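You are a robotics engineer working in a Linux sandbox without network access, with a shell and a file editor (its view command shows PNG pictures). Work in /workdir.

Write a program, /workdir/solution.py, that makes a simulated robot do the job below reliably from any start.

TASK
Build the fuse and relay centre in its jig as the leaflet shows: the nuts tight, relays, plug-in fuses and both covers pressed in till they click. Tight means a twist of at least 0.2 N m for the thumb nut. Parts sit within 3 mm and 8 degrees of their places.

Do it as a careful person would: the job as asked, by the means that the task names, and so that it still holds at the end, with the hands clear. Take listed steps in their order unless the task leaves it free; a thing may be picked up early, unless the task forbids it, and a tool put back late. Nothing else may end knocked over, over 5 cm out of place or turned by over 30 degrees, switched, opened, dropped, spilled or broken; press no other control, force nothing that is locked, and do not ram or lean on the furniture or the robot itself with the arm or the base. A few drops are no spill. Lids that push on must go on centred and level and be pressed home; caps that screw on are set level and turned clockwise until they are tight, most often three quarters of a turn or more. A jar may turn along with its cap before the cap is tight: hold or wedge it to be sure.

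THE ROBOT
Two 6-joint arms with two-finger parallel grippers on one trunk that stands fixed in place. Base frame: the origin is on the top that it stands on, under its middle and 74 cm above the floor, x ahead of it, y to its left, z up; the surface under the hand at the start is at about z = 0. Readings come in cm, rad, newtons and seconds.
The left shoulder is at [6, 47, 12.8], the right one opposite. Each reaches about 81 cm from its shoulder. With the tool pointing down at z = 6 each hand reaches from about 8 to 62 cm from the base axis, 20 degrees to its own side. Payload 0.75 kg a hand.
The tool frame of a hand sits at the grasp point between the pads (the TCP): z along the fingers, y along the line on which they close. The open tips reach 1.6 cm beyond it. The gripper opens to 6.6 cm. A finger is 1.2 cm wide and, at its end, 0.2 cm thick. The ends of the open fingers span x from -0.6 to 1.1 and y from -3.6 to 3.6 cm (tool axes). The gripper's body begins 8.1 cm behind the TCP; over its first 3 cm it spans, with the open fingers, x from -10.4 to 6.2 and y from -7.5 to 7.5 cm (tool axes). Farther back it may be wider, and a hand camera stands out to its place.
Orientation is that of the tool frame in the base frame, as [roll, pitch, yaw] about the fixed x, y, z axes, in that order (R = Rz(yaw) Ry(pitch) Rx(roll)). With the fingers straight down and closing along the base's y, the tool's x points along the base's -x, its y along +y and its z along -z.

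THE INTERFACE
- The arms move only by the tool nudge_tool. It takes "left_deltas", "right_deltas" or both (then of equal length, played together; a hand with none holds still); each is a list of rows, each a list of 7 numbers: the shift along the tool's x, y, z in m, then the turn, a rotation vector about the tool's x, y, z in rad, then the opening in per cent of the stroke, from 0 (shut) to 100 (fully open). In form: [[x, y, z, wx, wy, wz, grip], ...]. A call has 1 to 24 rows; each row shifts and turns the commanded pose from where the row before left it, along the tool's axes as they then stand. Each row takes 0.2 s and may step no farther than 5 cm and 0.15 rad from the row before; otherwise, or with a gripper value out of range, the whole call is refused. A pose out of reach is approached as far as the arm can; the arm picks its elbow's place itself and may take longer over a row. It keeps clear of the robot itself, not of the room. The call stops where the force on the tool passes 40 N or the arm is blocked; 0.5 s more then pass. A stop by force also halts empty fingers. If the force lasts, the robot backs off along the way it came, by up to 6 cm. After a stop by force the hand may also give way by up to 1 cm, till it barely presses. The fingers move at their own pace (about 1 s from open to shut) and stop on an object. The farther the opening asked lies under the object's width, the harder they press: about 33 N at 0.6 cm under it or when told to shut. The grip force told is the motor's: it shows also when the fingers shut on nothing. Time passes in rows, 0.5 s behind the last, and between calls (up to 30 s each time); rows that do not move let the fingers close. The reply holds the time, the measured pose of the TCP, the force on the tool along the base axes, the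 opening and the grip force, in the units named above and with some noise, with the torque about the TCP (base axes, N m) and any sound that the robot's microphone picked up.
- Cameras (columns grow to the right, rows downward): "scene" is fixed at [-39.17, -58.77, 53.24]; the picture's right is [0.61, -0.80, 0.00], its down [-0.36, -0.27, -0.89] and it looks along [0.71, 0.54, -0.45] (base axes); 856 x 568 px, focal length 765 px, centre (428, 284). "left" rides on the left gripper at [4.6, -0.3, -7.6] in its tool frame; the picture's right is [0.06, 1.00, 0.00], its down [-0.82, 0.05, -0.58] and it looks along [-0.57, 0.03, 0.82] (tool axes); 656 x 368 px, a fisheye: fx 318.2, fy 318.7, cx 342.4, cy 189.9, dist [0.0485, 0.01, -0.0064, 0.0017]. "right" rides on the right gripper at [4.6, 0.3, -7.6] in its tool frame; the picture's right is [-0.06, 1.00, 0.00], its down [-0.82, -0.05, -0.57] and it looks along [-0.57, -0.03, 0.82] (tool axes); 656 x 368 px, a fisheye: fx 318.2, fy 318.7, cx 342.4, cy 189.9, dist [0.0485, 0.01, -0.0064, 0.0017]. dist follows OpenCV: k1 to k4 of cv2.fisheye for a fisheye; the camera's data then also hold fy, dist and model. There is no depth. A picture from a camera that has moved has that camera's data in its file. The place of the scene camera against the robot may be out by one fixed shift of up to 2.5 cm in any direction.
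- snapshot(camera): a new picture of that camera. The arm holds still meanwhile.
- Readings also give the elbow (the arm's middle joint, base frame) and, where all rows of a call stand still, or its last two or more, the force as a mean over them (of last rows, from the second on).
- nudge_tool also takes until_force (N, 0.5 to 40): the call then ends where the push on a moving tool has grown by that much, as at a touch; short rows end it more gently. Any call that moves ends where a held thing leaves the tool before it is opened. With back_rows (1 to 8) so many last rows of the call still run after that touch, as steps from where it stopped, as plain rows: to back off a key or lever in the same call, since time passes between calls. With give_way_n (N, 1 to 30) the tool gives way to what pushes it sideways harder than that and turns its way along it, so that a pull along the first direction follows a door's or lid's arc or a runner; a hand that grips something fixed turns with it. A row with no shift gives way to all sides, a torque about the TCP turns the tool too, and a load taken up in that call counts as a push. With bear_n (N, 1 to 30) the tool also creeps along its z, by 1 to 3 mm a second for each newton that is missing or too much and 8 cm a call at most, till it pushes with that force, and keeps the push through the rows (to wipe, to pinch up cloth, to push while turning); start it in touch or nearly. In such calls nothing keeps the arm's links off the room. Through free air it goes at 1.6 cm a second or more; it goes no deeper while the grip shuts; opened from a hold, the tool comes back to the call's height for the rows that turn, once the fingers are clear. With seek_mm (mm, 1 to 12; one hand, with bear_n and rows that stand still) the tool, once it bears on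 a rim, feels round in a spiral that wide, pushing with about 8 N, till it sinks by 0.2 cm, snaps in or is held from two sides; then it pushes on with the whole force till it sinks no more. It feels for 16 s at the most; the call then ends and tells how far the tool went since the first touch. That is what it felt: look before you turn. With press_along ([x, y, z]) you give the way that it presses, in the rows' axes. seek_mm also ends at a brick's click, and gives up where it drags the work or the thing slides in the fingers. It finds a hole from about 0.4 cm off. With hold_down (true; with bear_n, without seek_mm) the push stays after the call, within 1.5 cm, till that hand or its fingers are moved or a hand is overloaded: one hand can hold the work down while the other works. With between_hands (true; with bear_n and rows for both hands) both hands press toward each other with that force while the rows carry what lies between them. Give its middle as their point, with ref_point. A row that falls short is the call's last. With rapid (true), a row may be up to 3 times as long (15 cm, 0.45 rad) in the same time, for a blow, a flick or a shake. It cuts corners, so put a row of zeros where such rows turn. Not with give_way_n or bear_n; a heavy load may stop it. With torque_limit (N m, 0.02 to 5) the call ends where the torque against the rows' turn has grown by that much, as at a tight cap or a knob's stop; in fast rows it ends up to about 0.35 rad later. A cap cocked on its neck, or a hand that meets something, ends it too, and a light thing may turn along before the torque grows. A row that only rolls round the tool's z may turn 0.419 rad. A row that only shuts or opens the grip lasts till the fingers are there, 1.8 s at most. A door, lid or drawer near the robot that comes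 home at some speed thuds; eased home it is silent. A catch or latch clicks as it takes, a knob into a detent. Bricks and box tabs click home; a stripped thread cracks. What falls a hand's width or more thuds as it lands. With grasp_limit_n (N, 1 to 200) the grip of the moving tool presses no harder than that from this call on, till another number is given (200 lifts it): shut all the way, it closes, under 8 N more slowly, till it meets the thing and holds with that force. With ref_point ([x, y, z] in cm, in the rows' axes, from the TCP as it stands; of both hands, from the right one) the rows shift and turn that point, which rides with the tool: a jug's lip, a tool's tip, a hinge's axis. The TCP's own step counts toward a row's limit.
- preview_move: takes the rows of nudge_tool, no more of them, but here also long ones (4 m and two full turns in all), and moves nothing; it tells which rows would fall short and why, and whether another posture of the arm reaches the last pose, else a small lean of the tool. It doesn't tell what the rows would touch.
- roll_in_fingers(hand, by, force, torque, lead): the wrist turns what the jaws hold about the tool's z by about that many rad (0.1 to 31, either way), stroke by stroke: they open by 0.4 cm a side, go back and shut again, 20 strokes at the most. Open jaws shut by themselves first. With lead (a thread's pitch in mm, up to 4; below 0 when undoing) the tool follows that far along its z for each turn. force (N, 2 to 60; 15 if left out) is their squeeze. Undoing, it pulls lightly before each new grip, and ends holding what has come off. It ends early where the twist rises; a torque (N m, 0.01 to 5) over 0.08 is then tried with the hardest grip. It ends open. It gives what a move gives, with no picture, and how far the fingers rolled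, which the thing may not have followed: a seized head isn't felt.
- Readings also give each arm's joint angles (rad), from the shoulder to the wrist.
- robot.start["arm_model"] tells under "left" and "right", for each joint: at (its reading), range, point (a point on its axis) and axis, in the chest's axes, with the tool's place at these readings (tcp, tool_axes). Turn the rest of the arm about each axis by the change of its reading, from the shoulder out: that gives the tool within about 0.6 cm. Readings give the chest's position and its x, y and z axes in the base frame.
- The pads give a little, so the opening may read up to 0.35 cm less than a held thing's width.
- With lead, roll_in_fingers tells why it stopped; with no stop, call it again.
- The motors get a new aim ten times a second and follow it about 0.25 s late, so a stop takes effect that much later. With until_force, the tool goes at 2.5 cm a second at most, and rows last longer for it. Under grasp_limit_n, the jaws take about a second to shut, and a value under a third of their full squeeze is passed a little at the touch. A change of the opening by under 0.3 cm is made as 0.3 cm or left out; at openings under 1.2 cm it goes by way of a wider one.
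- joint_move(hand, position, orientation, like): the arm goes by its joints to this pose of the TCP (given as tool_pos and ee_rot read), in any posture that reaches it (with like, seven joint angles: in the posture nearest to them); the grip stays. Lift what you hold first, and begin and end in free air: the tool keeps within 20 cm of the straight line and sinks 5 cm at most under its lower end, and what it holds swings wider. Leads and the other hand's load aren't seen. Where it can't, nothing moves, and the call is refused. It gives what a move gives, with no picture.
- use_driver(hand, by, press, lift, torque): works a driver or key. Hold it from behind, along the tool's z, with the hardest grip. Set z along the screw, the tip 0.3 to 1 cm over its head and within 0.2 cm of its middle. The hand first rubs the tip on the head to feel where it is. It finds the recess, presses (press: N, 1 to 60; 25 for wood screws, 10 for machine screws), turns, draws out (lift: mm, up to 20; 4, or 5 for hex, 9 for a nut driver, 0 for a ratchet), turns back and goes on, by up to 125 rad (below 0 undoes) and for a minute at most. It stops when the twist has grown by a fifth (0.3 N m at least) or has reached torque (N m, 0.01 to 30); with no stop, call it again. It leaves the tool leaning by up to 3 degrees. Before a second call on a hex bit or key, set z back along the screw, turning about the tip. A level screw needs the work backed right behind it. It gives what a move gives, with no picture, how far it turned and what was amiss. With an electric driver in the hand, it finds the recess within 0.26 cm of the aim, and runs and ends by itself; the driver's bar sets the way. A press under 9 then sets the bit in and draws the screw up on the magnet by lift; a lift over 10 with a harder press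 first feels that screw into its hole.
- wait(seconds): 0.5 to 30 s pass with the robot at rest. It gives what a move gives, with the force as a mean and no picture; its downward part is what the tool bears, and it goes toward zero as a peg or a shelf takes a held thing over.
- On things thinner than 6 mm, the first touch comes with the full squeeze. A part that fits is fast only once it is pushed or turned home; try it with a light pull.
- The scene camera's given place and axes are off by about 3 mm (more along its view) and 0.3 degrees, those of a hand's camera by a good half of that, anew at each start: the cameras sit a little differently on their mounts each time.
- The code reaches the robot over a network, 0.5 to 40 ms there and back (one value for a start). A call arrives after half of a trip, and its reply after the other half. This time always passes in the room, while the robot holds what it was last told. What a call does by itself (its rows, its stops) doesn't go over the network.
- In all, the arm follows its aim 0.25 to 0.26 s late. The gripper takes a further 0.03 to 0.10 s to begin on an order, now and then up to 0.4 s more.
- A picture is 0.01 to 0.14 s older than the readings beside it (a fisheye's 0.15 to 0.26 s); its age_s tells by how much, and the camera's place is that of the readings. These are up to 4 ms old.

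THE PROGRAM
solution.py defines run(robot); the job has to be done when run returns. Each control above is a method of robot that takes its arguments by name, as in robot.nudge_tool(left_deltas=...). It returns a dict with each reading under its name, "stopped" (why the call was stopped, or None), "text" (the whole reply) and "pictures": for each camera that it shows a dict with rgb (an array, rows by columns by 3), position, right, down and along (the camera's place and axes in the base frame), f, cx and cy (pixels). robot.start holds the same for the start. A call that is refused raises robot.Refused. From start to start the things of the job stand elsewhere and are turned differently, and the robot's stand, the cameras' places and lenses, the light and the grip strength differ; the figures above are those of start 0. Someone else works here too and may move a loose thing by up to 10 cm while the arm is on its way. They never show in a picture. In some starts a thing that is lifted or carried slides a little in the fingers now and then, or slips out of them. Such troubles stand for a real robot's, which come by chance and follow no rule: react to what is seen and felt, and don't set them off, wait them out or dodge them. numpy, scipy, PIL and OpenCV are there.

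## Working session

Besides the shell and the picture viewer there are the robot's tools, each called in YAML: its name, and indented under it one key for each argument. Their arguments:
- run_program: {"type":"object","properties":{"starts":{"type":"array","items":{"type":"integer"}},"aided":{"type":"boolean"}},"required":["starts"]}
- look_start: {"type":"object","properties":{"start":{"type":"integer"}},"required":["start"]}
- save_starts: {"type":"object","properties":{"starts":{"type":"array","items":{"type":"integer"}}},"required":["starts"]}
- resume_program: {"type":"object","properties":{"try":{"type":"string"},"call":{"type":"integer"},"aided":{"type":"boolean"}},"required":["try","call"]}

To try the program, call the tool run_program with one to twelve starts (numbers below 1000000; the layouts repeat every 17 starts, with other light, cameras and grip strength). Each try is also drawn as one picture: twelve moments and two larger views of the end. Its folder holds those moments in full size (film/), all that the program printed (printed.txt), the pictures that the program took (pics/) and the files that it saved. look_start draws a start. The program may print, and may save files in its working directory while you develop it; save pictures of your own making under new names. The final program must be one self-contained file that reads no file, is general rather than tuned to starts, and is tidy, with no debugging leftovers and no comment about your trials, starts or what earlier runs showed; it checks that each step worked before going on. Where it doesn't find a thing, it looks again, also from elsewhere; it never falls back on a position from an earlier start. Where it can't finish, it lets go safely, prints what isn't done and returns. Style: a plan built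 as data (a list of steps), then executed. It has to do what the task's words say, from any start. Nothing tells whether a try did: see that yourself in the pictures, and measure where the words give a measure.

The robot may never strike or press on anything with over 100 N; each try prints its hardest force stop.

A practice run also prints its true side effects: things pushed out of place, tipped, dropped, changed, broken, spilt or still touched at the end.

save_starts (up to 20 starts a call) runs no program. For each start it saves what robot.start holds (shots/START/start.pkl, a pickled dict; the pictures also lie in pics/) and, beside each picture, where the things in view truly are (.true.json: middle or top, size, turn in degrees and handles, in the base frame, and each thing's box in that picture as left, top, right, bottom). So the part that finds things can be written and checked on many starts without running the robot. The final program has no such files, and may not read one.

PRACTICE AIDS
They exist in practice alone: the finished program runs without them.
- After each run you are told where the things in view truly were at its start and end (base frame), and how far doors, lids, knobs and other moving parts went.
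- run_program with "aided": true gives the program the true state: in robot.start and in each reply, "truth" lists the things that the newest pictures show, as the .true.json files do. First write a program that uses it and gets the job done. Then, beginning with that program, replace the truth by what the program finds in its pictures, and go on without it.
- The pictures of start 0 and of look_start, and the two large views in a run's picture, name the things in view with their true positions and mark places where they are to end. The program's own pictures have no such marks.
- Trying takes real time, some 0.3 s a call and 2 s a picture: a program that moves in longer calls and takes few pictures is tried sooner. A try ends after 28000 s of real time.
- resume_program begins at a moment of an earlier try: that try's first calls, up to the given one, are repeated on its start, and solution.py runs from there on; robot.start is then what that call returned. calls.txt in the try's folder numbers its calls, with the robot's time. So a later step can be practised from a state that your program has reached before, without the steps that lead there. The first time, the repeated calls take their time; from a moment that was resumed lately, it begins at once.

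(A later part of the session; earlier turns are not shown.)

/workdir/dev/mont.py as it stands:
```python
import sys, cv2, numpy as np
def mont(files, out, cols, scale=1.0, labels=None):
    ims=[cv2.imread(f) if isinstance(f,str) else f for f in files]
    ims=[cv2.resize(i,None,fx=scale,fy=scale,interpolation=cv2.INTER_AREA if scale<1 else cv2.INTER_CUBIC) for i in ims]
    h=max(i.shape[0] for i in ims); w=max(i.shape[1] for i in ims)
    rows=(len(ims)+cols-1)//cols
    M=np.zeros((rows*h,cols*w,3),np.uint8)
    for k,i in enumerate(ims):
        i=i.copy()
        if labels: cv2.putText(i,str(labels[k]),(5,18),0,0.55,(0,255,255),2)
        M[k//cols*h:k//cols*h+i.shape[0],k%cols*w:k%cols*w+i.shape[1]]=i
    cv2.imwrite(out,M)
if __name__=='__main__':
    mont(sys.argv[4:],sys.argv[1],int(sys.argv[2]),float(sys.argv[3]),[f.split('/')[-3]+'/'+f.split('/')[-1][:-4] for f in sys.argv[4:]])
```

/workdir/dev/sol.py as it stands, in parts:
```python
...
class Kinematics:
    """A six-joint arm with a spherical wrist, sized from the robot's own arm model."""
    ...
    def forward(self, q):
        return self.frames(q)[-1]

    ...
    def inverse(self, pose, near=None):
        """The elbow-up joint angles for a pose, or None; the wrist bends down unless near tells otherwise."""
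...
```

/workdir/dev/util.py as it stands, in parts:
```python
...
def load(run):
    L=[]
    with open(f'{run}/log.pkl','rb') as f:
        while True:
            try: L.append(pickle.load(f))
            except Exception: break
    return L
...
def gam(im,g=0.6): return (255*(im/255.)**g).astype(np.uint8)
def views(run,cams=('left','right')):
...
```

run_program:
  starts: [1]
  aided: true

```text
start 1: the program ran to its end; ended at 170 s after 132 calls; force stops 0; side effects: none; picture: runs/007_start1/film.png
truly, at the start (base frame, cm): copper busbar middle [21.3, 14.4, 1.3], turned -25.0 degrees; strip fuse middle [20.1, 32.0, 1.5], turned 87.0 degrees; strip fuse middle [31.4, 40.5, 0.7], turned -51.0 degrees; power relay middle [30.5, -25.2, 1.8], turned -77.0 degrees; power relay middle [42.7, -16.9, 1.3], turned -19.0 degrees; micro relay middle [11.8, -12.4, 0.8], turned 44.0 degrees; micro relay middle [39.5, -6.5, 1.1], turned 0.0 degrees; plug-in fuse middle [8.2, -28.0, 0.5], turned 48.0 degrees; plug-in fuse middle [38.0, -24.7, 1.0], turned -90.0 degrees; plug-in fuse middle [16.2, -28.1, 0.5], turned 51.0 degrees; plug-in fuse middle [42.3, -49.8, 0.5], turned 106.0 degrees; plug-in fuse middle [32.6, -50.6, 0.5], turned 15.0 degrees; plug-in fuse middle [11.6, -18.4, 0.5], turned 174.0 degrees; thumb nut middle [19.3, 0.0, 1.1], turned 174.0 degrees; thumb nut middle [36.8, 13.3, 1.2], turned 142.0 degrees; thumb nut middle [42.4, 9.0, 1.1], turned 37.0 degrees
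truly, at the end (base frame, cm): copper busbar middle [21.3, 14.4, 1.3], turned -25.0 degrees; strip fuse middle [20.1, 32.0, 1.5], turned 87.0 degrees; strip fuse middle [31.4, 40.5, 0.7], turned -51.0 degrees; power relay middle [30.5, -25.2, 1.8], turned -77.0 degrees; power relay middle [42.7, -16.9, 1.3], turned -19.0 degrees; micro relay middle [11.8, -12.4, 0.8], turned 44.0 degrees; micro relay middle [39.5, -6.5, 1.1], turned 0.0 degrees; plug-in fuse middle [8.2, -28.0, 0.5], turned 48.0 degrees; plug-in fuse middle [38.0, -24.7, 1.0], turned -90.0 degrees; plug-in fuse middle [16.2, -28.1, 0.5], turned 51.0 degrees; plug-in fuse middle [42.3, -49.8, 0.5], turned 106.0 degrees; plug-in fuse middle [32.6, -50.6, 0.5], turned 15.0 degrees; plug-in fuse middle [11.6, -18.4, 0.5], turned 174.0 degrees; thumb nut middle [19.3, 0.0, 1.1], turned 174.0 degrees; thumb nut middle [36.8, 13.3, 1.2], turned 142.0 degrees; thumb nut middle [42.4, 9.0, 1.1], turned 37.0 degrees
```

```bash
cd /workdir; cat runs/007_start1/printed.txt | head; cat > dev/ctl.py <<'E'
import sys; sys.path.insert(0,'dev')
from util import *; from sol import *
run=sys.argv[1]; L=load(run); st=L[0][3]; K={h:Kinematics(st['arm_model'][h],np.array(st['chest position'])) for h in('left','right')}
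for n,name,kw,rep,dt in L:
    if name=='note:st':
        k=K[kw['hand']]; g=kw['goal']; G=g if g.ndim==2 else k.forward(g); T=k.forward(kw['q']); qg=k.inverse(G,kw['q'])
        print(n,kw['hand'][0],kw['tag'].ljust(6),'mm',((T[:3,3]-G[:3,3])*10).round(1),'mrad',((kw['q']-qg)*1000).round(),'bias',(kw['bias']*1000).round(),kw.get('calls',''))
E
python3 dev/ctl.py runs/007_start1 | head -42; python3 - <<'E'
import sys; sys.path.insert(0,'/workdir/dev')
from util import *
V=views('/workdir/runs/007_start1')
mont([gam(v.rgb[::-1,::-1,::-1].copy(),.7) for v in V[:1]+V[7:15]+V[15:16]+V[22:]],'/workdir/tmp/a.png',3,0.8,[v.n for v in V[:1]+V[7:15]+V[15:16]+V[22:]])
E
```

```text
2 l swing  mm [ 1.3 -1.  -0.2] mrad [-5.  4. -2. -2. -2.  0.] bias [-3.  2. -1.  0. -1.  0.] 
4 r swing  mm [-0.6  0.7 -0.5] mrad [ 5. -2.  3. -2. -0. -2.] bias [ 2. -1.  2.  0. -0. -1.] 
5 l swing  mm [0.7 3.  3.2] mrad [  5. -11.   7.  -1.   1.  -2.] bias [-0. -4.  3. -0. -0. -1.] 
7 l swing  mm [-0.5 -0.5 -0.5] mrad [-1.  1.  1. -0. -1. -2.] bias [-1. -3.  3. -0. -1. -2.] 
9 l swing  mm [ 0.5 -0.3  1. ] mrad [  1.   4. -10.  -2.   6.  -0.] bias [-0. -2. -2. -1.  2. -2.] 
11 l swing  mm [-0.   1.  -1.8] mrad [ 0.  2.  3.  2. -1. -3.] bias [-0. -1. -0. -0.  2. -3.] 
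13 l swing  mm [-1.5  0.   0.4] mrad [-3. -5.  6.  0. -3.  1.] bias [-2. -3.  3.  0.  0. -3.] 
15 l swing  mm [ 0.3  0.3 -2.2] mrad [ 0.  4.  1.  3.  0. -5.] bias [-2. -1.  4.  2.  0. -6.] 
18 l swing  mm [ 0.4 -0.   1.7] mrad [-0. -0. -6.  5.  6.  5.] bias [-2. -1.  1.  4.  3. -3.] 
21 l swing  mm [ 0.7 -0.   1.2] mrad [ 2. -2. -0. -2. -2.  1.] bias [-0. -2.  1.  3.  2. -3.] 
22 l move   mm [ 0.3  0.4 -0.2] mrad [ 0.  1. -0.  1.  1.  0.] bias [-0. -2.  0.  4.  3. -3.] 
22 l settle mm [ 0.3  0.4 -0.2] mrad [ 0.  1. -0.  1.  1.  0.] bias [-0. -2.  0.  4.  3. -3.] 0
23 l down   mm [-0.6 -0.6 -0.2] mrad [-1.  1. -2. -1.  1.  1.] bias [-0. -1. -0.  3.  3. -3.] 
25 l move   mm [-0.3 -0.1  0.9] mrad [ 1. -3.  1. -3. -1.  5.] bias [-0. -3. -1.  2.  4.  0.] 
25 l settle mm [-0.3 -0.1  0.9] mrad [ 1. -3.  1. -3. -1.  5.] bias [-0. -3. -1.  2.  4.  0.] 0
26 l down   mm [ 1.3 -0.2  0.1] mrad [ 1.  2. -3.  3. -0.  2.] bias [-0. -2. -2.  4.  3.  1.] 
28 l move   mm [-0.7  0.1 -0.6] mrad [-2. -1.  3.  2. -1.  1.] bias [-0. -2. -1.  3.  3. -1.] 
33 l settle mm [-1.   0.3  1. ] mrad [-3. -7.  8.  2. -6. -3.] bias [-0. -2. -1. -0.  3. -2.] 5
34 l down   mm [-0.1 -0.8 -0.4] mrad [-2. -2.  4.  2. -8. -3.] bias [-1. -3.  1.  0. -1. -3.] 
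36 l swing  mm [ 0.3  0.6 -1.4] mrad [-2.  3. -5. 16.  7. -8.] bias [-2.  0. -2.  7.  5. -6.] 
37 l move   mm [-0.1  0.2  0.4] mrad [-1. -2.  2.  4. -3. -3.] bias [-3. -1. -2.  9.  4. -8.] 
37 l settle mm [-0.1  0.2  0.4] mrad [-1. -2.  2.  4. -3. -3.] bias [-3. -1. -2.  9.  4. -8.] 0
38 l down   mm [ 0.9  0.2 -0.3] mrad [ 1.  1. -0.  1. -2. -1.] bias [-3. -0. -2. 10.  3. -8.] 
40 l move   mm [ 1.2 -1.5  1.7] mrad [ -1.   3. -11.   7.   5.  -4.] bias [-1.  0. -5. 11.  6. -9.] 
44 l settle mm [-0.6  0.1 -0.5] mrad [ 2.  3. -2. -8.  8. 11.] bias [-1.  2. -5.  6.  7. -2.] 4
45 l down   mm [ 0.   1.5 -0.4] mrad [ 1. -4.  7. -1. -4. -0.] bias [-0.  0. -2.  6.  5. -2.] 
47 l move   mm [-0.1 -0.1 -0.8] mrad [ -1.  -2.   8.  -6. -12.   7.] bias [-2. -3.  6.  5. -3. -1.] 
47 l settle mm [-0.1 -0.1 -0.8] mrad [ -1.  -2.   8.  -6. -12.   7.] bias [-2. -3.  6.  5. -3. -1.] 0
48 l down   mm [ 0.5 -0.3 -0.6] mrad [ 1.  3. -1. -5. -0.  6.] bias [-1. -2.  6.  2. -3.  2.] 
50 l swing  mm [-0.5  0.2  3.3] mrad [ 1. -3. -6. -4.  5.  2.] bias [-1. -2.  1. -1.  1.  2.] 
52 l swing  mm [-0.5 -0.5 -0.4] mrad [-2. -1.  2.  1. -1.  0.] bias [-2. -2.  2.  0.  0.  2.] 
54 l swing  mm [-0.1  1.9  0.9] mrad [ 2. -4.  2.  6. -5.  2.] bias [-1. -4.  3.  3. -2.  3.] 
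56 l swing  mm [0.9 0.8 0.8] mrad [ 4.  1. -5. -3.  0.  0.] bias [ 2. -3.  0.  1. -2.  3.] 
58 l swing  mm [-1.6  0.6  0.9] mrad [ 0. -8.  8. -3. -4. -1.] bias [ 2. -8.  4.  0. -4.  3.] 
60 l swing  mm [1.7 0.7 0.7] mrad [ 3. -4.  2.  3. -3.  3.] bias [ 3. -9.  5.  2. -5.  4.] 
62 l swing  mm [-0.6 -1.7  1. ] mrad [ -3.   8. -10.  -1.   6.  -9.] bias [ 2. -5.  1.  1. -2. -0.] 
64 l swing  mm [-0.8 -1.   0.9] mrad [-6.  5. -5. -0.  8.  3.] bias [-1. -3. -2.  1.  1.  1.] 
66 l swing  mm [ 0.6 -0.7 -1.1] mrad [-3.  1.  3. -2. -4. -1.] bias [-3. -2. -1.  0. -0.  1.] 
67 r swing  mm [ 1.8 -1.7 -0.3] mrad [-6. -2.  4.  3.  0. -4.] bias [-1. -2.  4.  1.  0. -3.] 
69 r swing  mm [2.  0.2 0.2] mrad [-1. -0. -3. -6. -5. -3.] bias [-1. -2.  2. -2. -2. -4.] 
71 r swing  mm [-0.2  1.   0.1] mrad [  0.   6. -11.   3.   7.   6.] bias [-1.  1. -3. -0.  1. -1.] 
73 r swing  mm [-0.9 -0.8 -1. ] mrad [ 1.  0.  3. -0.  2.  3.] bias [-1.  1. -2. -0.  2.  0.] 
```

View /workdir/tmp/a.png

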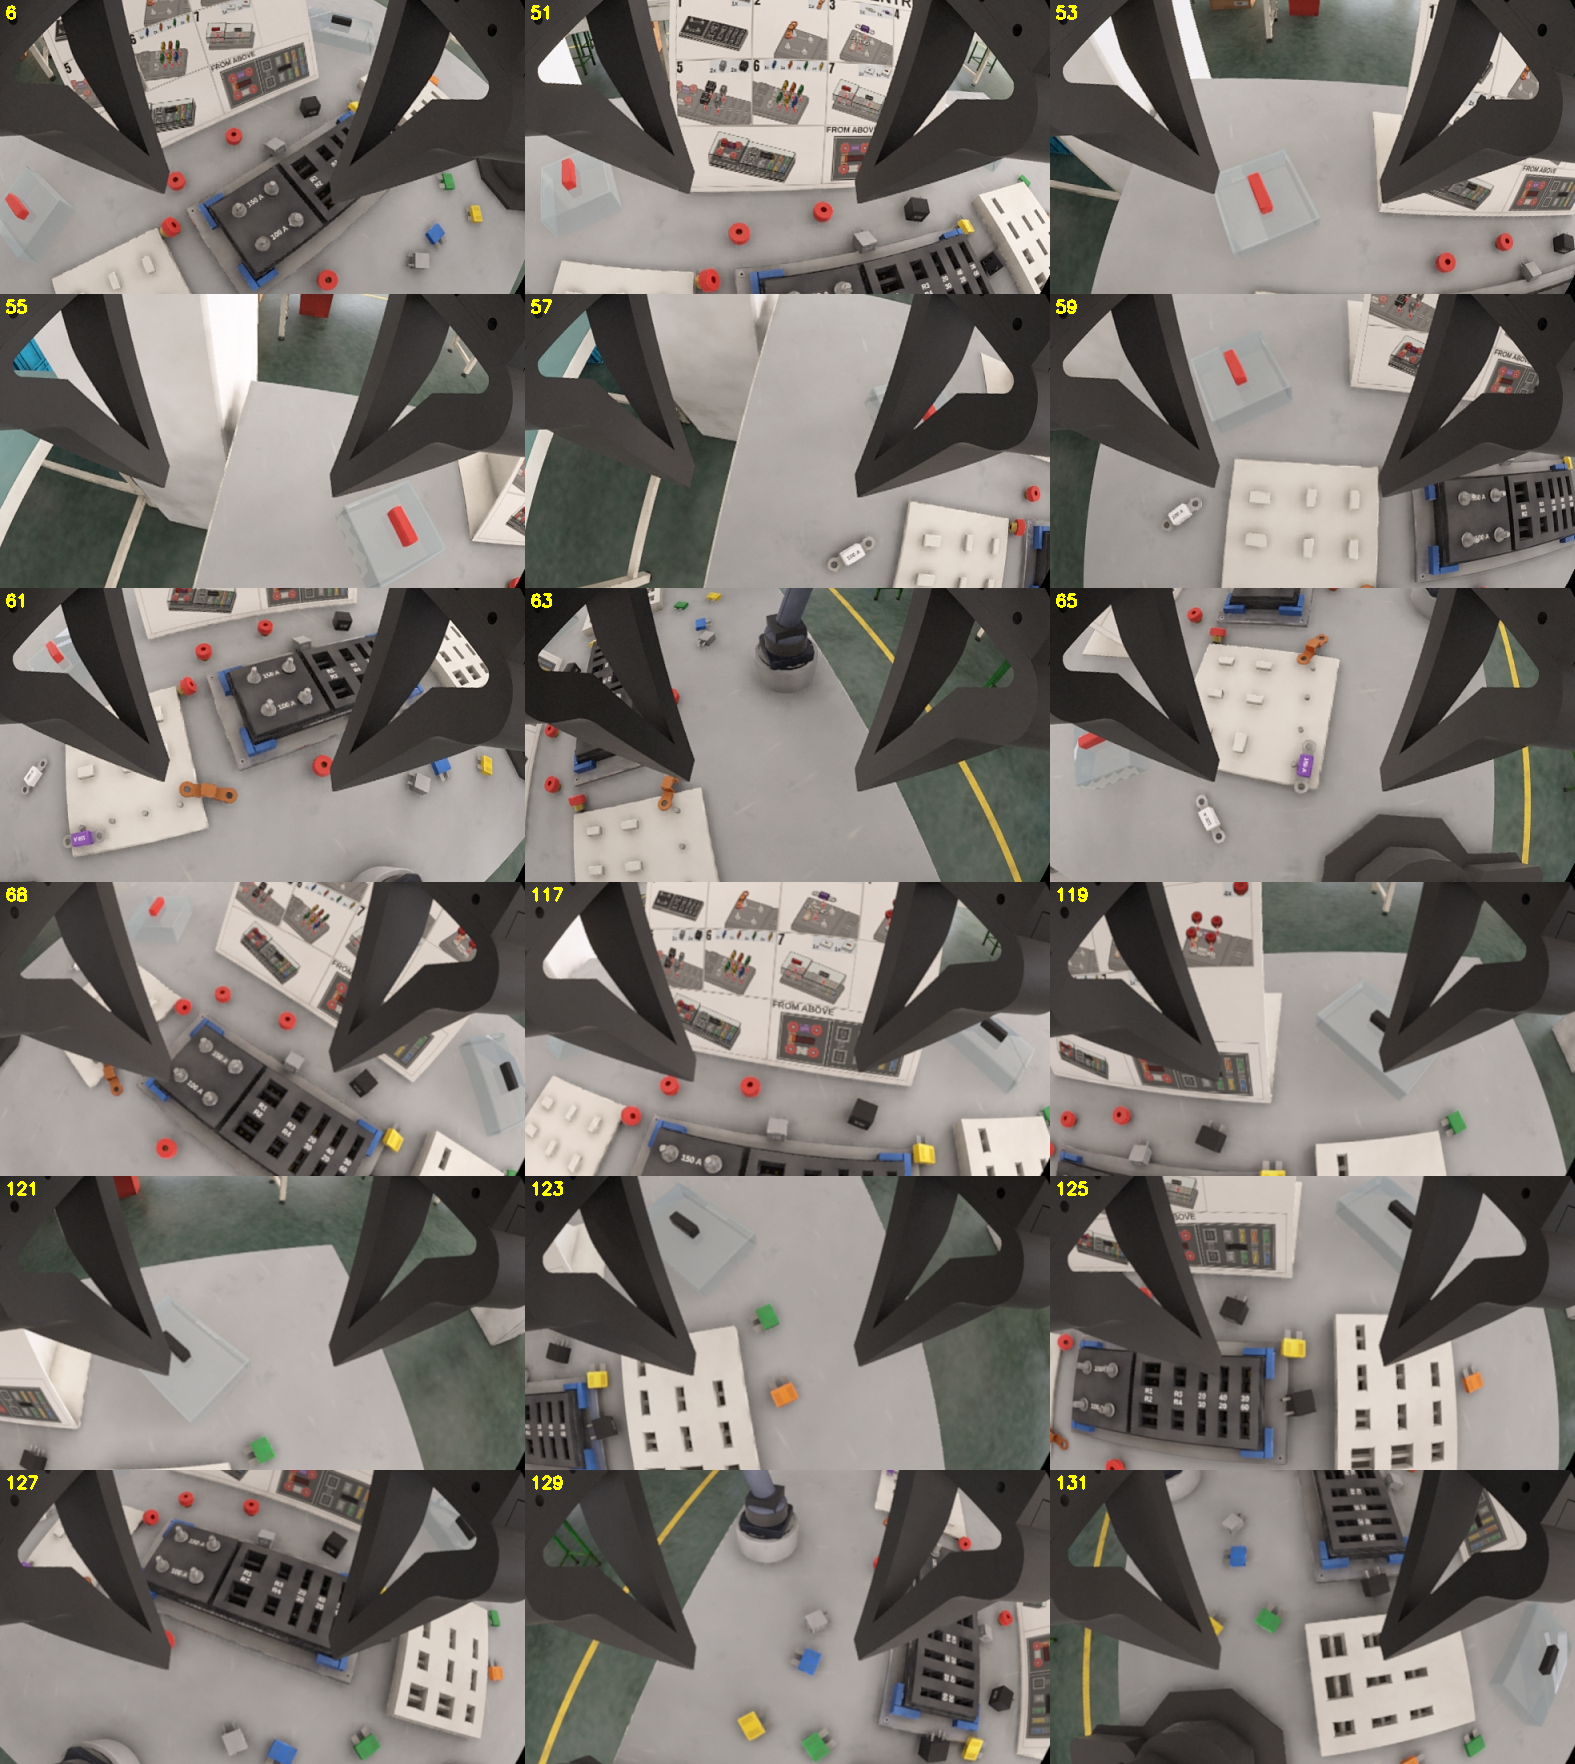

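run_program:
  starts: [0,2,3,5,6,7,8,9,11,12,13,15]
  aided: true

```text
start 0: the program ran to its end; ended at 183 s after 146 calls; force stops 0; side effects: none; picture: runs/008_start0/film.png
truly, at the start (base frame, cm): copper busbar middle [37.4, 42.6, 2.0], turned -53.0 degrees; strip fuse middle [18.1, 18.9, 0.7], turned -57.0 degrees; strip fuse middle [43.0, 19.3, 0.7], turned 100.0 degrees; power relay middle [40.2, -13.2, 1.5], turned 21.0 degrees; power relay middle [17.6, -14.7, 1.3], turned -61.0 degrees; micro relay middle [20.9, -5.7, 0.8], turned -111.0 degrees; micro relay middle [9.3, -3.5, 0.8], turned 91.0 degrees; plug-in fuse middle [44.0, -12.0, 0.5], turned 33.0 degrees; plug-in fuse middle [42.6, 6.3, 0.5], turned 58.0 degrees; plug-in fuse middle [40.8, 0.0, 0.5], turned -20.0 degrees; plug-in fuse middle [15.9, -5.3, 0.5], turned -105.0 degrees; plug-in fuse middle [4.8, -21.7, 0.5], turned -119.0 degrees; plug-in fuse middle [35.1, -18.1, 0.5], turned -27.0 degrees; thumb nut middle [41.4, 31.9, 1.9], turned 162.0 degrees; thumb nut middle [33.9, 48.7, 1.1], turned -123.0 degrees; thumb nut middle [9.7, 25.7, 1.1], turned -129.0 degrees
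truly, at the end (base frame, cm): copper busbar middle [37.4, 42.6, 2.0], turned -53.0 degrees; strip fuse middle [18.1, 18.9, 0.7], turned -57.0 degrees; strip fuse middle [43.0, 19.3, 0.7], turned 100.0 degrees; power relay middle [40.2, -13.2, 1.5], turned 21.0 degrees; power relay middle [17.6, -14.7, 1.3], turned -61.0 degrees; micro relay middle [20.9, -5.7, 0.8], turned -111.0 degrees; micro relay middle [9.3, -3.5, 0.8], turned 91.0 degrees; plug-in fuse middle [44.0, -12.0, 0.5], turned 33.0 degrees; plug-in fuse middle [42.6, 6.3, 0.5], turned 58.0 degrees; plug-in fuse middle [40.8, 0.0, 0.5], turned -20.0 degrees; plug-in fuse middle [15.9, -5.3, 0.5], turned -105.0 degrees; plug-in fuse middle [4.8, -21.7, 0.5], turned -119.0 degrees; plug-in fuse middle [35.1, -18.1, 0.5], turned -27.0 degrees; thumb nut middle [41.4, 31.9, 1.9], turned 162.0 degrees; thumb nut middle [33.9, 48.7, 1.1], turned -123.0 degrees; thumb nut middle [9.7, 25.7, 1.1], turned -129.0 degrees

start 2: the program ran to its end; ended at 178 s after 137 calls; force stops 0; side effects: none; picture: runs/008_start2/film.png
truly, at the start (base frame, cm): copper busbar middle [26.4, 41.2, 1.5], turned -67.0 degrees; strip fuse middle [17.9, 2.1, 0.7], turned 127.0 degrees; strip fuse middle [25.8, 28.7, 1.5], turned 87.0 degrees; power relay middle [39.6, -14.0, 1.8], turned 0.0 degrees; power relay middle [7.7, -20.9, 1.3], turned -67.0 degrees; micro relay middle [24.0, -40.4, 0.8], turned -49.0 degrees; micro relay middle [15.7, -8.5, 0.8], turned 44.0 degrees; plug-in fuse middle [8.6, -30.3, 0.5], turned 154.0 degrees; plug-in fuse middle [19.9, -35.2, 1.7], turned 180.0 degrees; plug-in fuse middle [40.8, -0.7, 0.5], turned 83.0 degrees; plug-in fuse middle [15.1, -14.3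, 0.5], turned -134.0 degrees; plug-in fuse middle [37.2, -42.3, 0.5], turned -95.0 degrees; plug-in fuse middle [31.3, -42.9, 0.5], turned -35.0 degrees; thumb nut middle [3.1, 14.7, 1.1], turned -41.0 degrees; thumb nut middle [42.0, 16.6, 1.1], turned 16.0 degrees; thumb nut middle [31.1, 23.4, 1.2], turned -174.0 degrees
truly, at the end (base frame, cm): copper busbar middle [26.4, 41.2, 1.5], turned -67.0 degrees; strip fuse middle [17.9, 2.1, 0.7], turned 127.0 degrees; strip fuse middle [25.8, 28.7, 1.5], turned 87.0 degrees; power relay middle [39.6, -14.0, 1.8], turned 0.0 degrees; power relay middle [7.7, -20.9, 1.3], turned -67.0 degrees; micro relay middle [24.0, -40.4, 0.8], turned -49.0 degrees; micro relay middle [15.7, -8.5, 0.8], turned 44.0 degrees; plug-in fuse middle [8.6, -30.3, 0.5], turned 154.0 degrees; plug-in fuse middle [19.9, -35.2, 1.7], turned 180.0 degrees; plug-in fuse middle [40.8, -0.7, 0.5], turned 83.0 degrees; plug-in fuse middle [15.1, -14.3, 0.5], turned -134.0 degrees; plug-in fuse middle [37.2, -42.3, 0.5], turned -95.0 degrees; plug-in fuse middle [31.3, -42.9, 0.5], turned -35.0 degrees; thumb nut middle [3.1, 14.7, 1.1], turned -41.0 degrees; thumb nut middle [42.0, 16.6, 1.1], turned 16.0 degrees; thumb nut middle [31.1, 23.4, 1.2], turned -174.0 degrees

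start 3: the program ran to its end; ended at 189 s after 159 calls; force stops 0; side effects: none; picture: runs/008_start3/film.png
truly, at the start (base frame, cm): copper busbar middle [26.1, 40.2, 1.5], turned 147.0 degrees; strip fuse middle [18.4, 30.0, 0.7], turned -97.0 degrees; strip fuse middle [44.3, 35.3, 0.8], turned 12.0 degrees; power relay middle [7.9, -7.8, 1.3], turned -58.0 degrees; power relay middle [14.8, -0.5, 1.3], turned -152.0 degrees; micro relay middle [35.5, -41.7, 0.8], turned -167.0 degrees; micro relay middle [1.6, -22.9, 0.8], turned 91.0 degrees; plug-in fuse middle [13.1, -15.9, 0.5], turned 38.0 degrees; plug-in fuse middle [19.0, -16.1, 0.5], turned -129.0 degrees; plug-in fuse middle [42.6, -15.1, 0.5], turned 137.0 degrees; plug-in fuse middle [12.2, -23.8, 0.5], turned -144.0 degrees; plug-in fuse middle [44.2, -5.9, 0.5], turned 37.0 degrees; plug-in fuse middle [10.7, -31.7, 0.5], turned -125.0 degrees; thumb nut middle [21.5, 20.6, 1.2], turned -155.0 degrees; thumb nut middle [16.9, 10.3, 1.1], turned 46.0 degrees; thumb nut middle [43.0, 14.7, 1.1], turned -47.0 degrees
truly, at the end (base frame, cm): copper busbar middle [26.1, 40.2, 1.5], turned 147.0 degrees; strip fuse middle [18.4, 30.0, 0.7], turned -97.0 degrees; strip fuse middle [44.3, 35.3, 0.8], turned 12.0 degrees; power relay middle [7.9, -7.8, 1.3], turned -58.0 degrees; power relay middle [14.8, -0.5, 1.3], turned -152.0 degrees; micro relay middle [35.5, -41.7, 0.8], turned -167.0 degrees; micro relay middle [1.6, -22.9, 0.8], turned 91.0 degrees; plug-in fuse middle [13.1, -15.9, 0.5], turned 38.0 degrees; plug-in fuse middle [19.0, -16.1, 0.5], turned -129.0 degrees; plug-in fuse middle [42.6, -15.1, 0.5], turned 137.0 degrees; plug-in fuse middle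 [12.2, -23.8, 0.5], turned -144.0 degrees; plug-in fuse middle [44.2, -5.9, 0.5], turned 37.0 degrees; plug-in fuse middle [10.7, -31.7, 0.5], turned -125.0 degrees; thumb nut middle [21.5, 20.6, 1.2], turned -155.0 degrees; thumb nut middle [16.9, 10.3, 1.1], turned 46.0 degrees; thumb nut middle [43.0, 14.7, 1.1], turned -47.0 degrees

start 5: the program ran to its end; ended at 178 s after 140 calls; force stops 0; side effects: none; picture: runs/008_start5/film.png
truly, at the start (base frame, cm): copper busbar middle [48.2, 30.6, 0.7], turned 135.0 degrees; strip fuse middle [25.6, 26.5, 1.7], turned -23.0 degrees; strip fuse middle [16.7, 19.6, 0.7], turned -3.0 degrees; power relay middle [14.4, 8.5, 1.3], turned -39.0 degrees; power relay middle [23.5, -39.7, 1.3], turned 144.0 degrees; micro relay middle [16.9, 0.5, 0.8], turned -72.0 degrees; micro relay middle [43.9, 8.0, 0.8], turned 28.0 degrees; plug-in fuse middle [12.3, -7.7, 0.5], turned -65.0 degrees; plug-in fuse middle [15.6, -25.4, 0.5], turned 105.0 degrees; plug-in fuse middle [46.9, -39.8, 0.5], turned -68.0 degrees; plug-in fuse middle [20.6, -15.3, 0.5], turned -45.0 degrees; plug-in fuse middle [43.7, -9.5, 0.5], turned 63.0 degrees; plug-in fuse middle [39.3, -2.3, 1.0], turned 0.0 degrees; thumb nut middle [36.8, 55.2, 1.1], turned 180.0 degrees; thumb nut middle [20.1, 50.7, 1.1], turned 113.0 degrees; thumb nut middle [7.4, 21.6, 1.1], turned 160.0 degrees
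truly, at the end (base frame, cm): copper busbar middle [48.2, 30.6, 0.7], turned 135.0 degrees; strip fuse middle [25.6, 26.5, 1.7], turned -23.0 degrees; strip fuse middle [16.7, 19.6, 0.7], turned -3.0 degrees; power relay middle [14.4, 8.5, 1.3], turned -39.0 degrees; power relay middle [23.5, -39.7, 1.3], turned 144.0 degrees; micro relay middle [16.9, 0.5, 0.8], turned -72.0 degrees; micro relay middle [43.9, 8.0, 0.8], turned 28.0 degrees; plug-in fuse middle [12.3, -7.7, 0.5], turned -65.0 degrees; plug-in fuse middle [15.6, -25.4, 0.5], turned 105.0 degrees; plug-in fuse middle [46.9, -39.8, 0.5], turned -68.0 degrees; plug-in fuse middle [20.6, -15.3, 0.5], turned -45.0 degrees; plug-in fuse middle [43.7, -9.5, 0.5], turned 63.0 degrees; plug-in fuse middle [39.3, -2.3, 1.0], turned 0.0 degrees; thumb nut middle [36.8, 55.2, 1.1], turned 180.0 degrees; thumb nut middle [20.1, 50.7, 1.1], turned 113.0 degrees; thumb nut middle [11.6, 30.1, 1.1], turned -75.0 degrees

start 6: the program ran to its end; ended at 175 s after 143 calls; force stops 0; side effects: none; picture: runs/008_start6/film.png
truly, at the start (base frame, cm): copper busbar middle [41.4, 12.2, 1.2], turned -170.0 degrees; strip fuse middle [39.3, 21.0, 1.6], turned 153.0 degrees; strip fuse middle [28.8, 34.9, 1.0], turned 172.0 degrees; power relay middle [2.5, -25.8, 1.3], turned -81.0 degrees; power relay middle [43.0, -50.8, 1.3], turned -76.0 degrees; micro relay middle [45.1, -23.4, 0.8], turned -55.0 degrees; micro relay middle [43.4, -5.6, 0.8], turned 96.0 degrees; plug-in fuse middle [17.7, -8.9, 0.5], turned 135.0 degrees; plug-in fuse middle [36.8, -27.4, 0.5], turned -173.0 degrees; plug-in fuse middle [23.1, -25.0, 0.9], turned -90.0 degrees; plug-in fuse middle [29.0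, -25.1, 1.0], turned -90.0 degrees; plug-in fuse middle [34.8, -52.8, 0.5], turned 162.0 degrees; plug-in fuse middle [59.7, -50.6, 0.5], turned 130.0 degrees; thumb nut middle [18.3, 1.4, 1.1], turned 48.0 degrees; thumb nut middle [32.2, 26.7, 1.9], turned 86.0 degrees; thumb nut middle [9.6, -0.2, 1.1], turned -66.0 degrees
truly, at the end (base frame, cm): copper busbar middle [41.4, 12.2, 1.2], turned -170.0 degrees; strip fuse middle [39.3, 21.0, 1.6], turned 153.0 degrees; strip fuse middle [28.8, 34.9, 1.0], turned 172.0 degrees; power relay middle [2.5, -25.8, 1.3], turned -81.0 degrees; power relay middle [43.0, -50.8, 1.3], turned -76.0 degrees; micro relay middle [45.1, -23.4, 0.8], turned -55.0 degrees; micro relay middle [43.4, -5.6, 0.8], turned 96.0 degrees; plug-in fuse middle [17.7, -8.9, 0.5], turned 135.0 degrees; plug-in fuse middle [36.8, -27.4, 0.5], turned -173.0 degrees; plug-in fuse middle [23.1, -25.0, 0.9], turned -90.0 degrees; plug-in fuse middle [29.0, -25.1, 1.0], turned -90.0 degrees; plug-in fuse middle [34.8, -52.8, 0.5], turned 162.0 degrees; plug-in fuse middle [59.7, -50.6, 0.5], turned 130.0 degrees; thumb nut middle [18.3, 1.4, 1.1], turned 48.0 degrees; thumb nut middle [32.2, 26.7, 1.9], turned 86.0 degrees; thumb nut middle [9.6, -0.2, 1.1], turned -66.0 degrees

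start 7: the program ran to its end; ended at 177 s after 142 calls; force stops 0; side effects: none; picture: runs/008_start7/film.png
truly, at the start (base frame, cm): copper busbar middle [34.5, 35.4, 1.8], turned 1.0 degrees; strip fuse middle [41.7, 12.6, 0.7], turned -15.0 degrees; strip fuse middle [17.9, 6.3, 0.7], turned 76.0 degrees; power relay middle [21.6, -14.8, 1.8], turned 165.0 degrees; power relay middle [28.3, -53.4, 1.3], turned 44.0 degrees; micro relay middle [3.2, -26.9, 0.8], turned 145.0 degrees; micro relay middle [13.7, -15.4, 0.8], turned 86.0 degrees; plug-in fuse middle [15.1, -30.2, 0.5], turned 74.0 degrees; plug-in fuse middle [19.1, -22.8, 0.5], turned 174.0 degrees; plug-in fuse middle [17.0, -39.4, 0.5], turned -91.0 degrees; plug-in fuse middle [8.5, -14.7, 0.5], turned -42.0 degrees; plug-in fuse middle [47.2, -34.5, 0.5], turned -155.0 degrees; plug-in fuse middle [64.7, -32.4, 0.5], turned 92.0 degrees; thumb nut middle [9.7, 33.4, 1.1], turned 8.0 degrees; thumb nut middle [14.5, 23.8, 1.1], turned 116.0 degrees; thumb nut middle [44.9, 35.0, 1.9], turned -173.0 degrees
truly, at the end (base frame, cm): copper busbar middle [34.5, 35.4, 1.8], turned 1.0 degrees; strip fuse middle [41.7, 12.6, 0.7], turned -15.0 degrees; strip fuse middle [17.9, 6.3, 0.7], turned 76.0 degrees; power relay middle [21.6, -14.8, 1.8], turned 165.0 degrees; power relay middle [28.3, -53.4, 1.3], turned 44.0 degrees; micro relay middle [3.2, -26.9, 0.8], turned 145.0 degrees; micro relay middle [13.7, -15.4, 0.8], turned 86.0 degrees; plug-in fuse middle [15.1, -30.2, 0.5], turned 74.0 degrees; plug-in fuse middle [19.1, -22.8, 0.5], turned 174.0 degrees; plug-in fuse middle [17.0, -39.4, 0.5], turned -91.0 degrees; plug-in fuse middle [8.5, -14.7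, 0.5], turned -42.0 degrees; plug-in fuse middle [47.2, -34.5, 0.5], turned -155.0 degrees; plug-in fuse middle [64.7, -32.4, 0.5], turned 92.0 degrees; thumb nut middle [9.7, 33.4, 1.1], turned 8.0 degrees; thumb nut middle [14.5, 23.8, 1.1], turned 116.0 degrees; thumb nut middle [44.9, 35.0, 1.9], turned -173.0 degrees

start 8: the program ran to its end; ended at 169 s after 130 calls; force stops 0; side effects: none; picture: runs/008_start8/film.png
truly, at the start (base frame, cm): copper busbar middle [21.3, 16.8, 0.7], turned -104.0 degrees; strip fuse middle [17.7, 8.1, 0.7], turned -68.0 degrees; strip fuse middle [50.2, 23.9, 0.7], turned 3.0 degrees; power relay middle [10.3, -5.0, 1.3], turned -138.0 degrees; power relay middle [16.6, -17.3, 1.3], turned -175.0 degrees; micro relay middle [11.1, -34.8, 0.8], turned 60.0 degrees; micro relay middle [17.2, -1.5, 0.8], turned 114.0 degrees; plug-in fuse middle [7.3, -29.0, 0.5], turned -171.0 degrees; plug-in fuse middle [31.8, -47.1, 0.5], turned -178.0 degrees; plug-in fuse middle [64.4, -29.3, 0.5], turned 52.0 degrees; plug-in fuse middle [43.1, -17.3, 0.5], turned -66.0 degrees; plug-in fuse middle [25.6, -47.1, 0.5], turned 42.0 degrees; plug-in fuse middle [46.0, -5.1, 0.5], turned 137.0 degrees; thumb nut middle [16.7, 38.8, 1.1], turned 89.0 degrees; thumb nut middle [41.0, 23.2, 1.9], turned -96.0 degrees; thumb nut middle [12.1, 26.5, 1.1], turned 92.0 degrees
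truly, at the end (base frame, cm): copper busbar middle [21.3, 16.8, 0.7], turned -104.0 degrees; strip fuse middle [17.7, 8.1, 0.7], turned -68.0 degrees; strip fuse middle [50.2, 23.9, 0.7], turned 3.0 degrees; power relay middle [10.3, -5.0, 1.3], turned -138.0 degrees; power relay middle [16.6, -17.3, 1.3], turned -175.0 degrees; micro relay middle [11.1, -34.8, 0.8], turned 60.0 degrees; micro relay middle [17.2, -1.5, 0.8], turned 114.0 degrees; plug-in fuse middle [7.3, -29.0, 0.5], turned -171.0 degrees; plug-in fuse middle [31.8, -47.1, 0.5], turned -178.0 degrees; plug-in fuse middle [64.4, -29.3, 0.5], turned 52.0 degrees; plug-in fuse middle [43.1, -17.3, 0.5], turned -66.0 degrees; plug-in fuse middle [25.6, -47.1, 0.5], turned 42.0 degrees; plug-in fuse middle [46.0, -5.1, 0.5], turned 137.0 degrees; thumb nut middle [16.7, 38.8, 1.1], turned 89.0 degrees; thumb nut middle [41.0, 23.2, 1.9], turned -96.0 degrees; thumb nut middle [12.1, 26.5, 1.1], turned 92.0 degrees

start 9: the program ran to its end; ended at 180 s after 142 calls; force stops 0; side effects: none; picture: runs/008_start9/film.png
truly, at the start (base frame, cm): copper busbar middle [24.9, 23.2, 1.5], turned 13.0 degrees; strip fuse middle [25.4, 47.8, 0.7], turned -130.0 degrees; strip fuse middle [34.2, 26.5, 1.6], turned 147.0 degrees; power relay middle [21.0, -7.2, 1.7], turned 157.0 degrees; power relay middle [43.8, -37.9, 1.3], turned 168.0 degrees; micro relay middle [39.7, -9.4, 1.0], turned -48.0 degrees; micro relay middle [32.2, -17.4, 0.8], turned -174.0 degrees; plug-in fuse middle [23.0, -13.9, 1.3], turned -143.0 degrees; plug-in fuse middle [46.2, -24.6, 0.5], turned -24.0 degrees; plug-in fuse middle [39.1, -18.0, 0.5], turned 89.0 degrees; plug-in fuse middle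 [13.1, -7.0, 0.5], turned 162.0 degrees; plug-in fuse middle [13.8, -13.6, 0.5], turned -85.0 degrees; plug-in fuse middle [21.5, 0.4, 0.7], turned -145.0 degrees; thumb nut middle [12.2, 30.6, 1.1], turned 104.0 degrees; thumb nut middle [16.6, 25.4, 1.1], turned -40.0 degrees; thumb nut middle [17.9, 8.5, 1.1], turned 147.0 degrees
truly, at the end (base frame, cm): copper busbar middle [24.9, 23.2, 1.5], turned 13.0 degrees; strip fuse middle [25.4, 47.8, 0.7], turned -130.0 degrees; strip fuse middle [34.2, 26.5, 1.6], turned 147.0 degrees; power relay middle [21.0, -7.2, 1.7], turned 157.0 degrees; power relay middle [43.8, -37.9, 1.3], turned 168.0 degrees; micro relay middle [39.7, -9.4, 1.0], turned -48.0 degrees; micro relay middle [32.2, -17.4, 0.8], turned -174.0 degrees; plug-in fuse middle [23.0, -13.9, 1.3], turned -143.0 degrees; plug-in fuse middle [46.2, -24.6, 0.5], turned -24.0 degrees; plug-in fuse middle [39.1, -18.0, 0.5], turned 89.0 degrees; plug-in fuse middle [13.1, -7.0, 0.5], turned 162.0 degrees; plug-in fuse middle [13.8, -13.6, 0.5], turned -85.0 degrees; plug-in fuse middle [21.5, 0.4, 0.7], turned -145.0 degrees; thumb nut middle [12.2, 30.6, 1.1], turned 104.0 degrees; thumb nut middle [16.6, 25.4, 1.1], turned -40.0 degrees; thumb nut middle [17.9, 8.5, 1.1], turned 147.0 degrees

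start 11: the program ran to its end; ended at 174 s after 135 calls; force stops 0; side effects: none; picture: runs/008_start11/film.png
truly, at the start (base frame, cm): copper busbar middle [16.7, 23.5, 0.7], turned -154.0 degrees; strip fuse middle [15.8, 0.7, 0.7], turned 149.0 degrees; strip fuse middle [43.8, 21.8, 0.8], turned 140.0 degrees; power relay middle [21.0, -17.4, 1.5], turned 179.0 degrees; power relay middle [33.3, -25.8, 1.3], turned -113.0 degrees; micro relay middle [37.0, -56.7, 0.8], turned -70.0 degrees; micro relay middle [14.3, -5.8, 0.8], turned -141.0 degrees; plug-in fuse middle [20.3, -7.6, 0.5], turned -23.0 degrees; plug-in fuse middle [43.1, -21.5, 0.5], turned -153.0 degrees; plug-in fuse middle [59.8, -34.4, 0.5], turned 70.0 degrees; plug-in fuse middle [43.5, -28.2, 0.5], turned 62.0 degrees; plug-in fuse middle [22.6, -54.3, 0.5], turned -75.0 degrees; plug-in fuse middle [21.7, -23.4, 0.7], turned -174.0 degrees; thumb nut middle [34.6, 31.6, 1.9], turned -69.0 degrees; thumb nut middle [27.4, 42.2, 1.1], turned 50.0 degrees; thumb nut middle [11.9, 13.7, 1.1], turned 171.0 degrees
truly, at the end (base frame, cm): copper busbar middle [16.7, 23.5, 0.7], turned -154.0 degrees; strip fuse middle [15.8, 0.7, 0.7], turned 149.0 degrees; strip fuse middle [43.8, 21.8, 0.8], turned 140.0 degrees; power relay middle [21.0, -17.4, 1.5], turned 179.0 degrees; power relay middle [33.3, -25.8, 1.3], turned -113.0 degrees; micro relay middle [37.0, -56.7, 0.8], turned -70.0 degrees; micro relay middle [14.3, -5.8, 0.8], turned -141.0 degrees; plug-in fuse middle [20.3, -7.6, 0.5], turned -23.0 degrees; plug-in fuse middle [43.1, -21.5, 0.5], turned -153.0 degrees; plug-in fuse middle [59.8, -34.4, 0.5], turned 70.0 degrees; plug-in fuse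 middle [43.5, -28.2, 0.5], turned 62.0 degrees; plug-in fuse middle [22.6, -54.3, 0.5], turned -75.0 degrees; plug-in fuse middle [21.7, -23.4, 0.7], turned -174.0 degrees; thumb nut middle [27.4, 42.2, 1.1], turned 50.0 degrees; thumb nut middle [11.9, 13.7, 1.1], turned 171.0 degrees; thumb nut middle [38.6, 15.2, 1.9], turned -178.0 degrees

start 12: the program ran to its end; ended at 178 s after 138 calls; force stops 0; side effects: none; picture: runs/008_start12/film.png
truly, at the start (base frame, cm): copper busbar middle [18.4, 10.9, 0.7], turned 23.0 degrees; strip fuse middle [19.6, 48.3, 0.7], turned 118.0 degrees; strip fuse middle [30.7, 21.5, 1.1], turned 34.0 degrees; power relay middle [15.9, -4.7, 1.3], turned 18.0 degrees; power relay middle [34.5, -40.2, 1.3], turned -32.0 degrees; micro relay middle [19.3, -13.7, 0.8], turned 168.0 degrees; micro relay middle [44.5, 3.8, 0.8], turned 47.0 degrees; plug-in fuse middle [38.9, -15.7, 0.5], turned 71.0 degrees; plug-in fuse middle [12.6, -19.0, 0.5], turned 67.0 degrees; plug-in fuse middle [32.3, -46.7, 0.5], turned -158.0 degrees; plug-in fuse middle [9.8, 0.1, 0.5], turned 55.0 degrees; plug-in fuse middle [43.6, -3.2, 0.5], turned -7.0 degrees; plug-in fuse middle [29.2, -17.7, 0.5], turned -10.0 degrees; thumb nut middle [24.6, 21.8, 1.3], turned 177.0 degrees; thumb nut middle [12.8, 10.0, 1.1], turned 21.0 degrees; thumb nut middle [42.4, 9.2, 1.1], turned -112.0 degrees
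truly, at the end (base frame, cm): copper busbar middle [18.4, 10.9, 0.7], turned 23.0 degrees; strip fuse middle [19.6, 48.3, 0.7], turned 118.0 degrees; strip fuse middle [30.7, 21.5, 1.1], turned 34.0 degrees; power relay middle [15.9, -4.7, 1.3], turned 18.0 degrees; power relay middle [34.5, -40.2, 1.3], turned -32.0 degrees; micro relay middle [19.3, -13.7, 0.8], turned 168.0 degrees; micro relay middle [44.5, 3.8, 0.8], turned 47.0 degrees; plug-in fuse middle [38.9, -15.7, 0.5], turned 71.0 degrees; plug-in fuse middle [12.6, -19.0, 0.5], turned 67.0 degrees; plug-in fuse middle [32.3, -46.7, 0.5], turned -158.0 degrees; plug-in fuse middle [9.8, 0.1, 0.5], turned 55.0 degrees; plug-in fuse middle [43.6, -3.2, 0.5], turned -7.0 degrees; plug-in fuse middle [29.2, -17.7, 0.5], turned -10.0 degrees; thumb nut middle [24.6, 21.8, 1.3], turned 177.0 degrees; thumb nut middle [12.8, 10.0, 1.1], turned 21.0 degrees; thumb nut middle [42.4, 9.2, 1.1], turned -112.0 degrees

start 13: the program ran to its end; ended at 181 s after 149 calls; force stops 0; side effects: none; picture: runs/008_start13/film.png
truly, at the start (base frame, cm): copper busbar middle [19.1, 6.0, 0.7], turned 76.0 degrees; strip fuse middle [13.2, 13.4, 0.9], turned 172.0 degrees; strip fuse middle [60.1, 22.6, 0.7], turned 81.0 degrees; power relay middle [23.3, -38.0, 2.7], turned 0.0 degrees; power relay middle [26.8, -50.2, 1.3], turned 26.0 degrees; micro relay middle [14.6, -14.6, 0.8], turned -91.0 degrees; micro relay middle [8.2, -22.4, 0.8], turned 179.0 degrees; plug-in fuse middle [29.1, -56.1, 0.5], turned 77.0 degrees; plug-in fuse middle [13.3, -35.8, 0.5], turned -163.0 degrees; plug-in fuse middle [39.7, -7.3, 0.7], turned -12.0 degrees; plug-in fuse middle [41.6, -20.0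, 0.5], turned 76.0 degrees; plug-in fuse middle [38.0, -26.3, 0.5], turned -119.0 degrees; plug-in fuse middle [30.6, -27.8, 0.5], turned 114.0 degrees; thumb nut middle [37.5, 16.0, 1.1], turned -9.0 degrees; thumb nut middle [42.6, 5.3, 1.1], turned -179.0 degrees; thumb nut middle [11.8, -7.3, 1.1], turned -119.0 degrees
truly, at the end (base frame, cm): copper busbar middle [19.1, 6.0, 0.7], turned 76.0 degrees; strip fuse middle [13.2, 13.4, 0.9], turned 172.0 degrees; strip fuse middle [60.1, 22.6, 0.7], turned 81.0 degrees; power relay middle [23.3, -38.0, 2.7], turned 0.0 degrees; power relay middle [26.8, -50.2, 1.3], turned 26.0 degrees; micro relay middle [14.6, -14.6, 0.8], turned -91.0 degrees; micro relay middle [8.2, -22.4, 0.8], turned 179.0 degrees; plug-in fuse middle [29.1, -56.1, 0.5], turned 77.0 degrees; plug-in fuse middle [13.3, -35.8, 0.5], turned -163.0 degrees; plug-in fuse middle [39.7, -7.3, 0.7], turned -12.0 degrees; plug-in fuse middle [41.6, -20.0, 0.5], turned 76.0 degrees; plug-in fuse middle [38.0, -26.3, 0.5], turned -119.0 degrees; plug-in fuse middle [30.6, -27.8, 0.5], turned 114.0 degrees; thumb nut middle [37.5, 16.0, 1.1], turned -9.0 degrees; thumb nut middle [42.6, 5.3, 1.1], turned -179.0 degrees; thumb nut middle [11.8, -7.3, 1.1], turned -119.0 degrees

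start 15: the program ran to its end; ended at 181 s after 147 calls; force stops 0; side effects: none; picture: runs/008_start15/film.png
truly, at the start (base frame, cm): copper busbar middle [44.1, 15.8, 0.7], turned -175.0 degrees; strip fuse middle [18.7, 39.9, 0.7], turned -82.0 degrees; strip fuse middle [43.1, 38.2, 1.5], turned 103.0 degrees; power relay middle [16.3, -14.8, 1.3], turned 60.0 degrees; power relay middle [10.7, -15.9, 1.3], turned -74.0 degrees; micro relay middle [14.1, -35.2, 0.8], turned 129.0 degrees; micro relay middle [33.0, -44.2, 0.8], turned 43.0 degrees; plug-in fuse middle [27.4, -51.0, 0.5], turned -31.0 degrees; plug-in fuse middle [42.1, -15.9, 0.5], turned 160.0 degrees; plug-in fuse middle [21.5, -0.6, 0.9], turned -180.0 degrees; plug-in fuse middle [41.7, -48.2, 0.5], turned 6.0 degrees; plug-in fuse middle [15.0, -22.3, 0.5], turned -2.0 degrees; plug-in fuse middle [40.0, -3.2, 0.5], turned -169.0 degrees; thumb nut middle [13.4, 3.1, 1.1], turned -53.0 degrees; thumb nut middle [44.3, 26.3, 1.3], turned -95.0 degrees; thumb nut middle [13.7, 15.1, 1.1], turned 72.0 degrees
truly, at the end (base frame, cm): copper busbar middle [44.1, 15.8, 0.7], turned -175.0 degrees; strip fuse middle [18.7, 39.9, 0.7], turned -82.0 degrees; strip fuse middle [43.1, 38.2, 1.5], turned 103.0 degrees; power relay middle [16.3, -14.8, 1.3], turned 60.0 degrees; power relay middle [10.7, -15.9, 1.3], turned -74.0 degrees; micro relay middle [14.1, -35.2, 0.8], turned 129.0 degrees; micro relay middle [33.0, -44.2, 0.8], turned 43.0 degrees; plug-in fuse middle [27.4, -51.0, 0.5], turned -31.0 degrees; plug-in fuse middle [42.1, -15.9, 0.5], turned 160.0 degrees; plug-in fuse middle [21.5, -0.6, 0.9], turned -180.0 degrees; plug-in fuse middle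 [41.7, -48.2, 0.5], turned 6.0 degrees; plug-in fuse middle [15.0, -22.3, 0.5], turned -2.0 degrees; plug-in fuse middle [40.0, -3.2, 0.5], turned -169.0 degrees; thumb nut middle [13.4, 3.1, 1.1], turned -53.0 degrees; thumb nut middle [44.3, 26.3, 1.3], turned -95.0 degrees; thumb nut middle [13.7, 15.1, 1.1], turned 72.0 degrees
```

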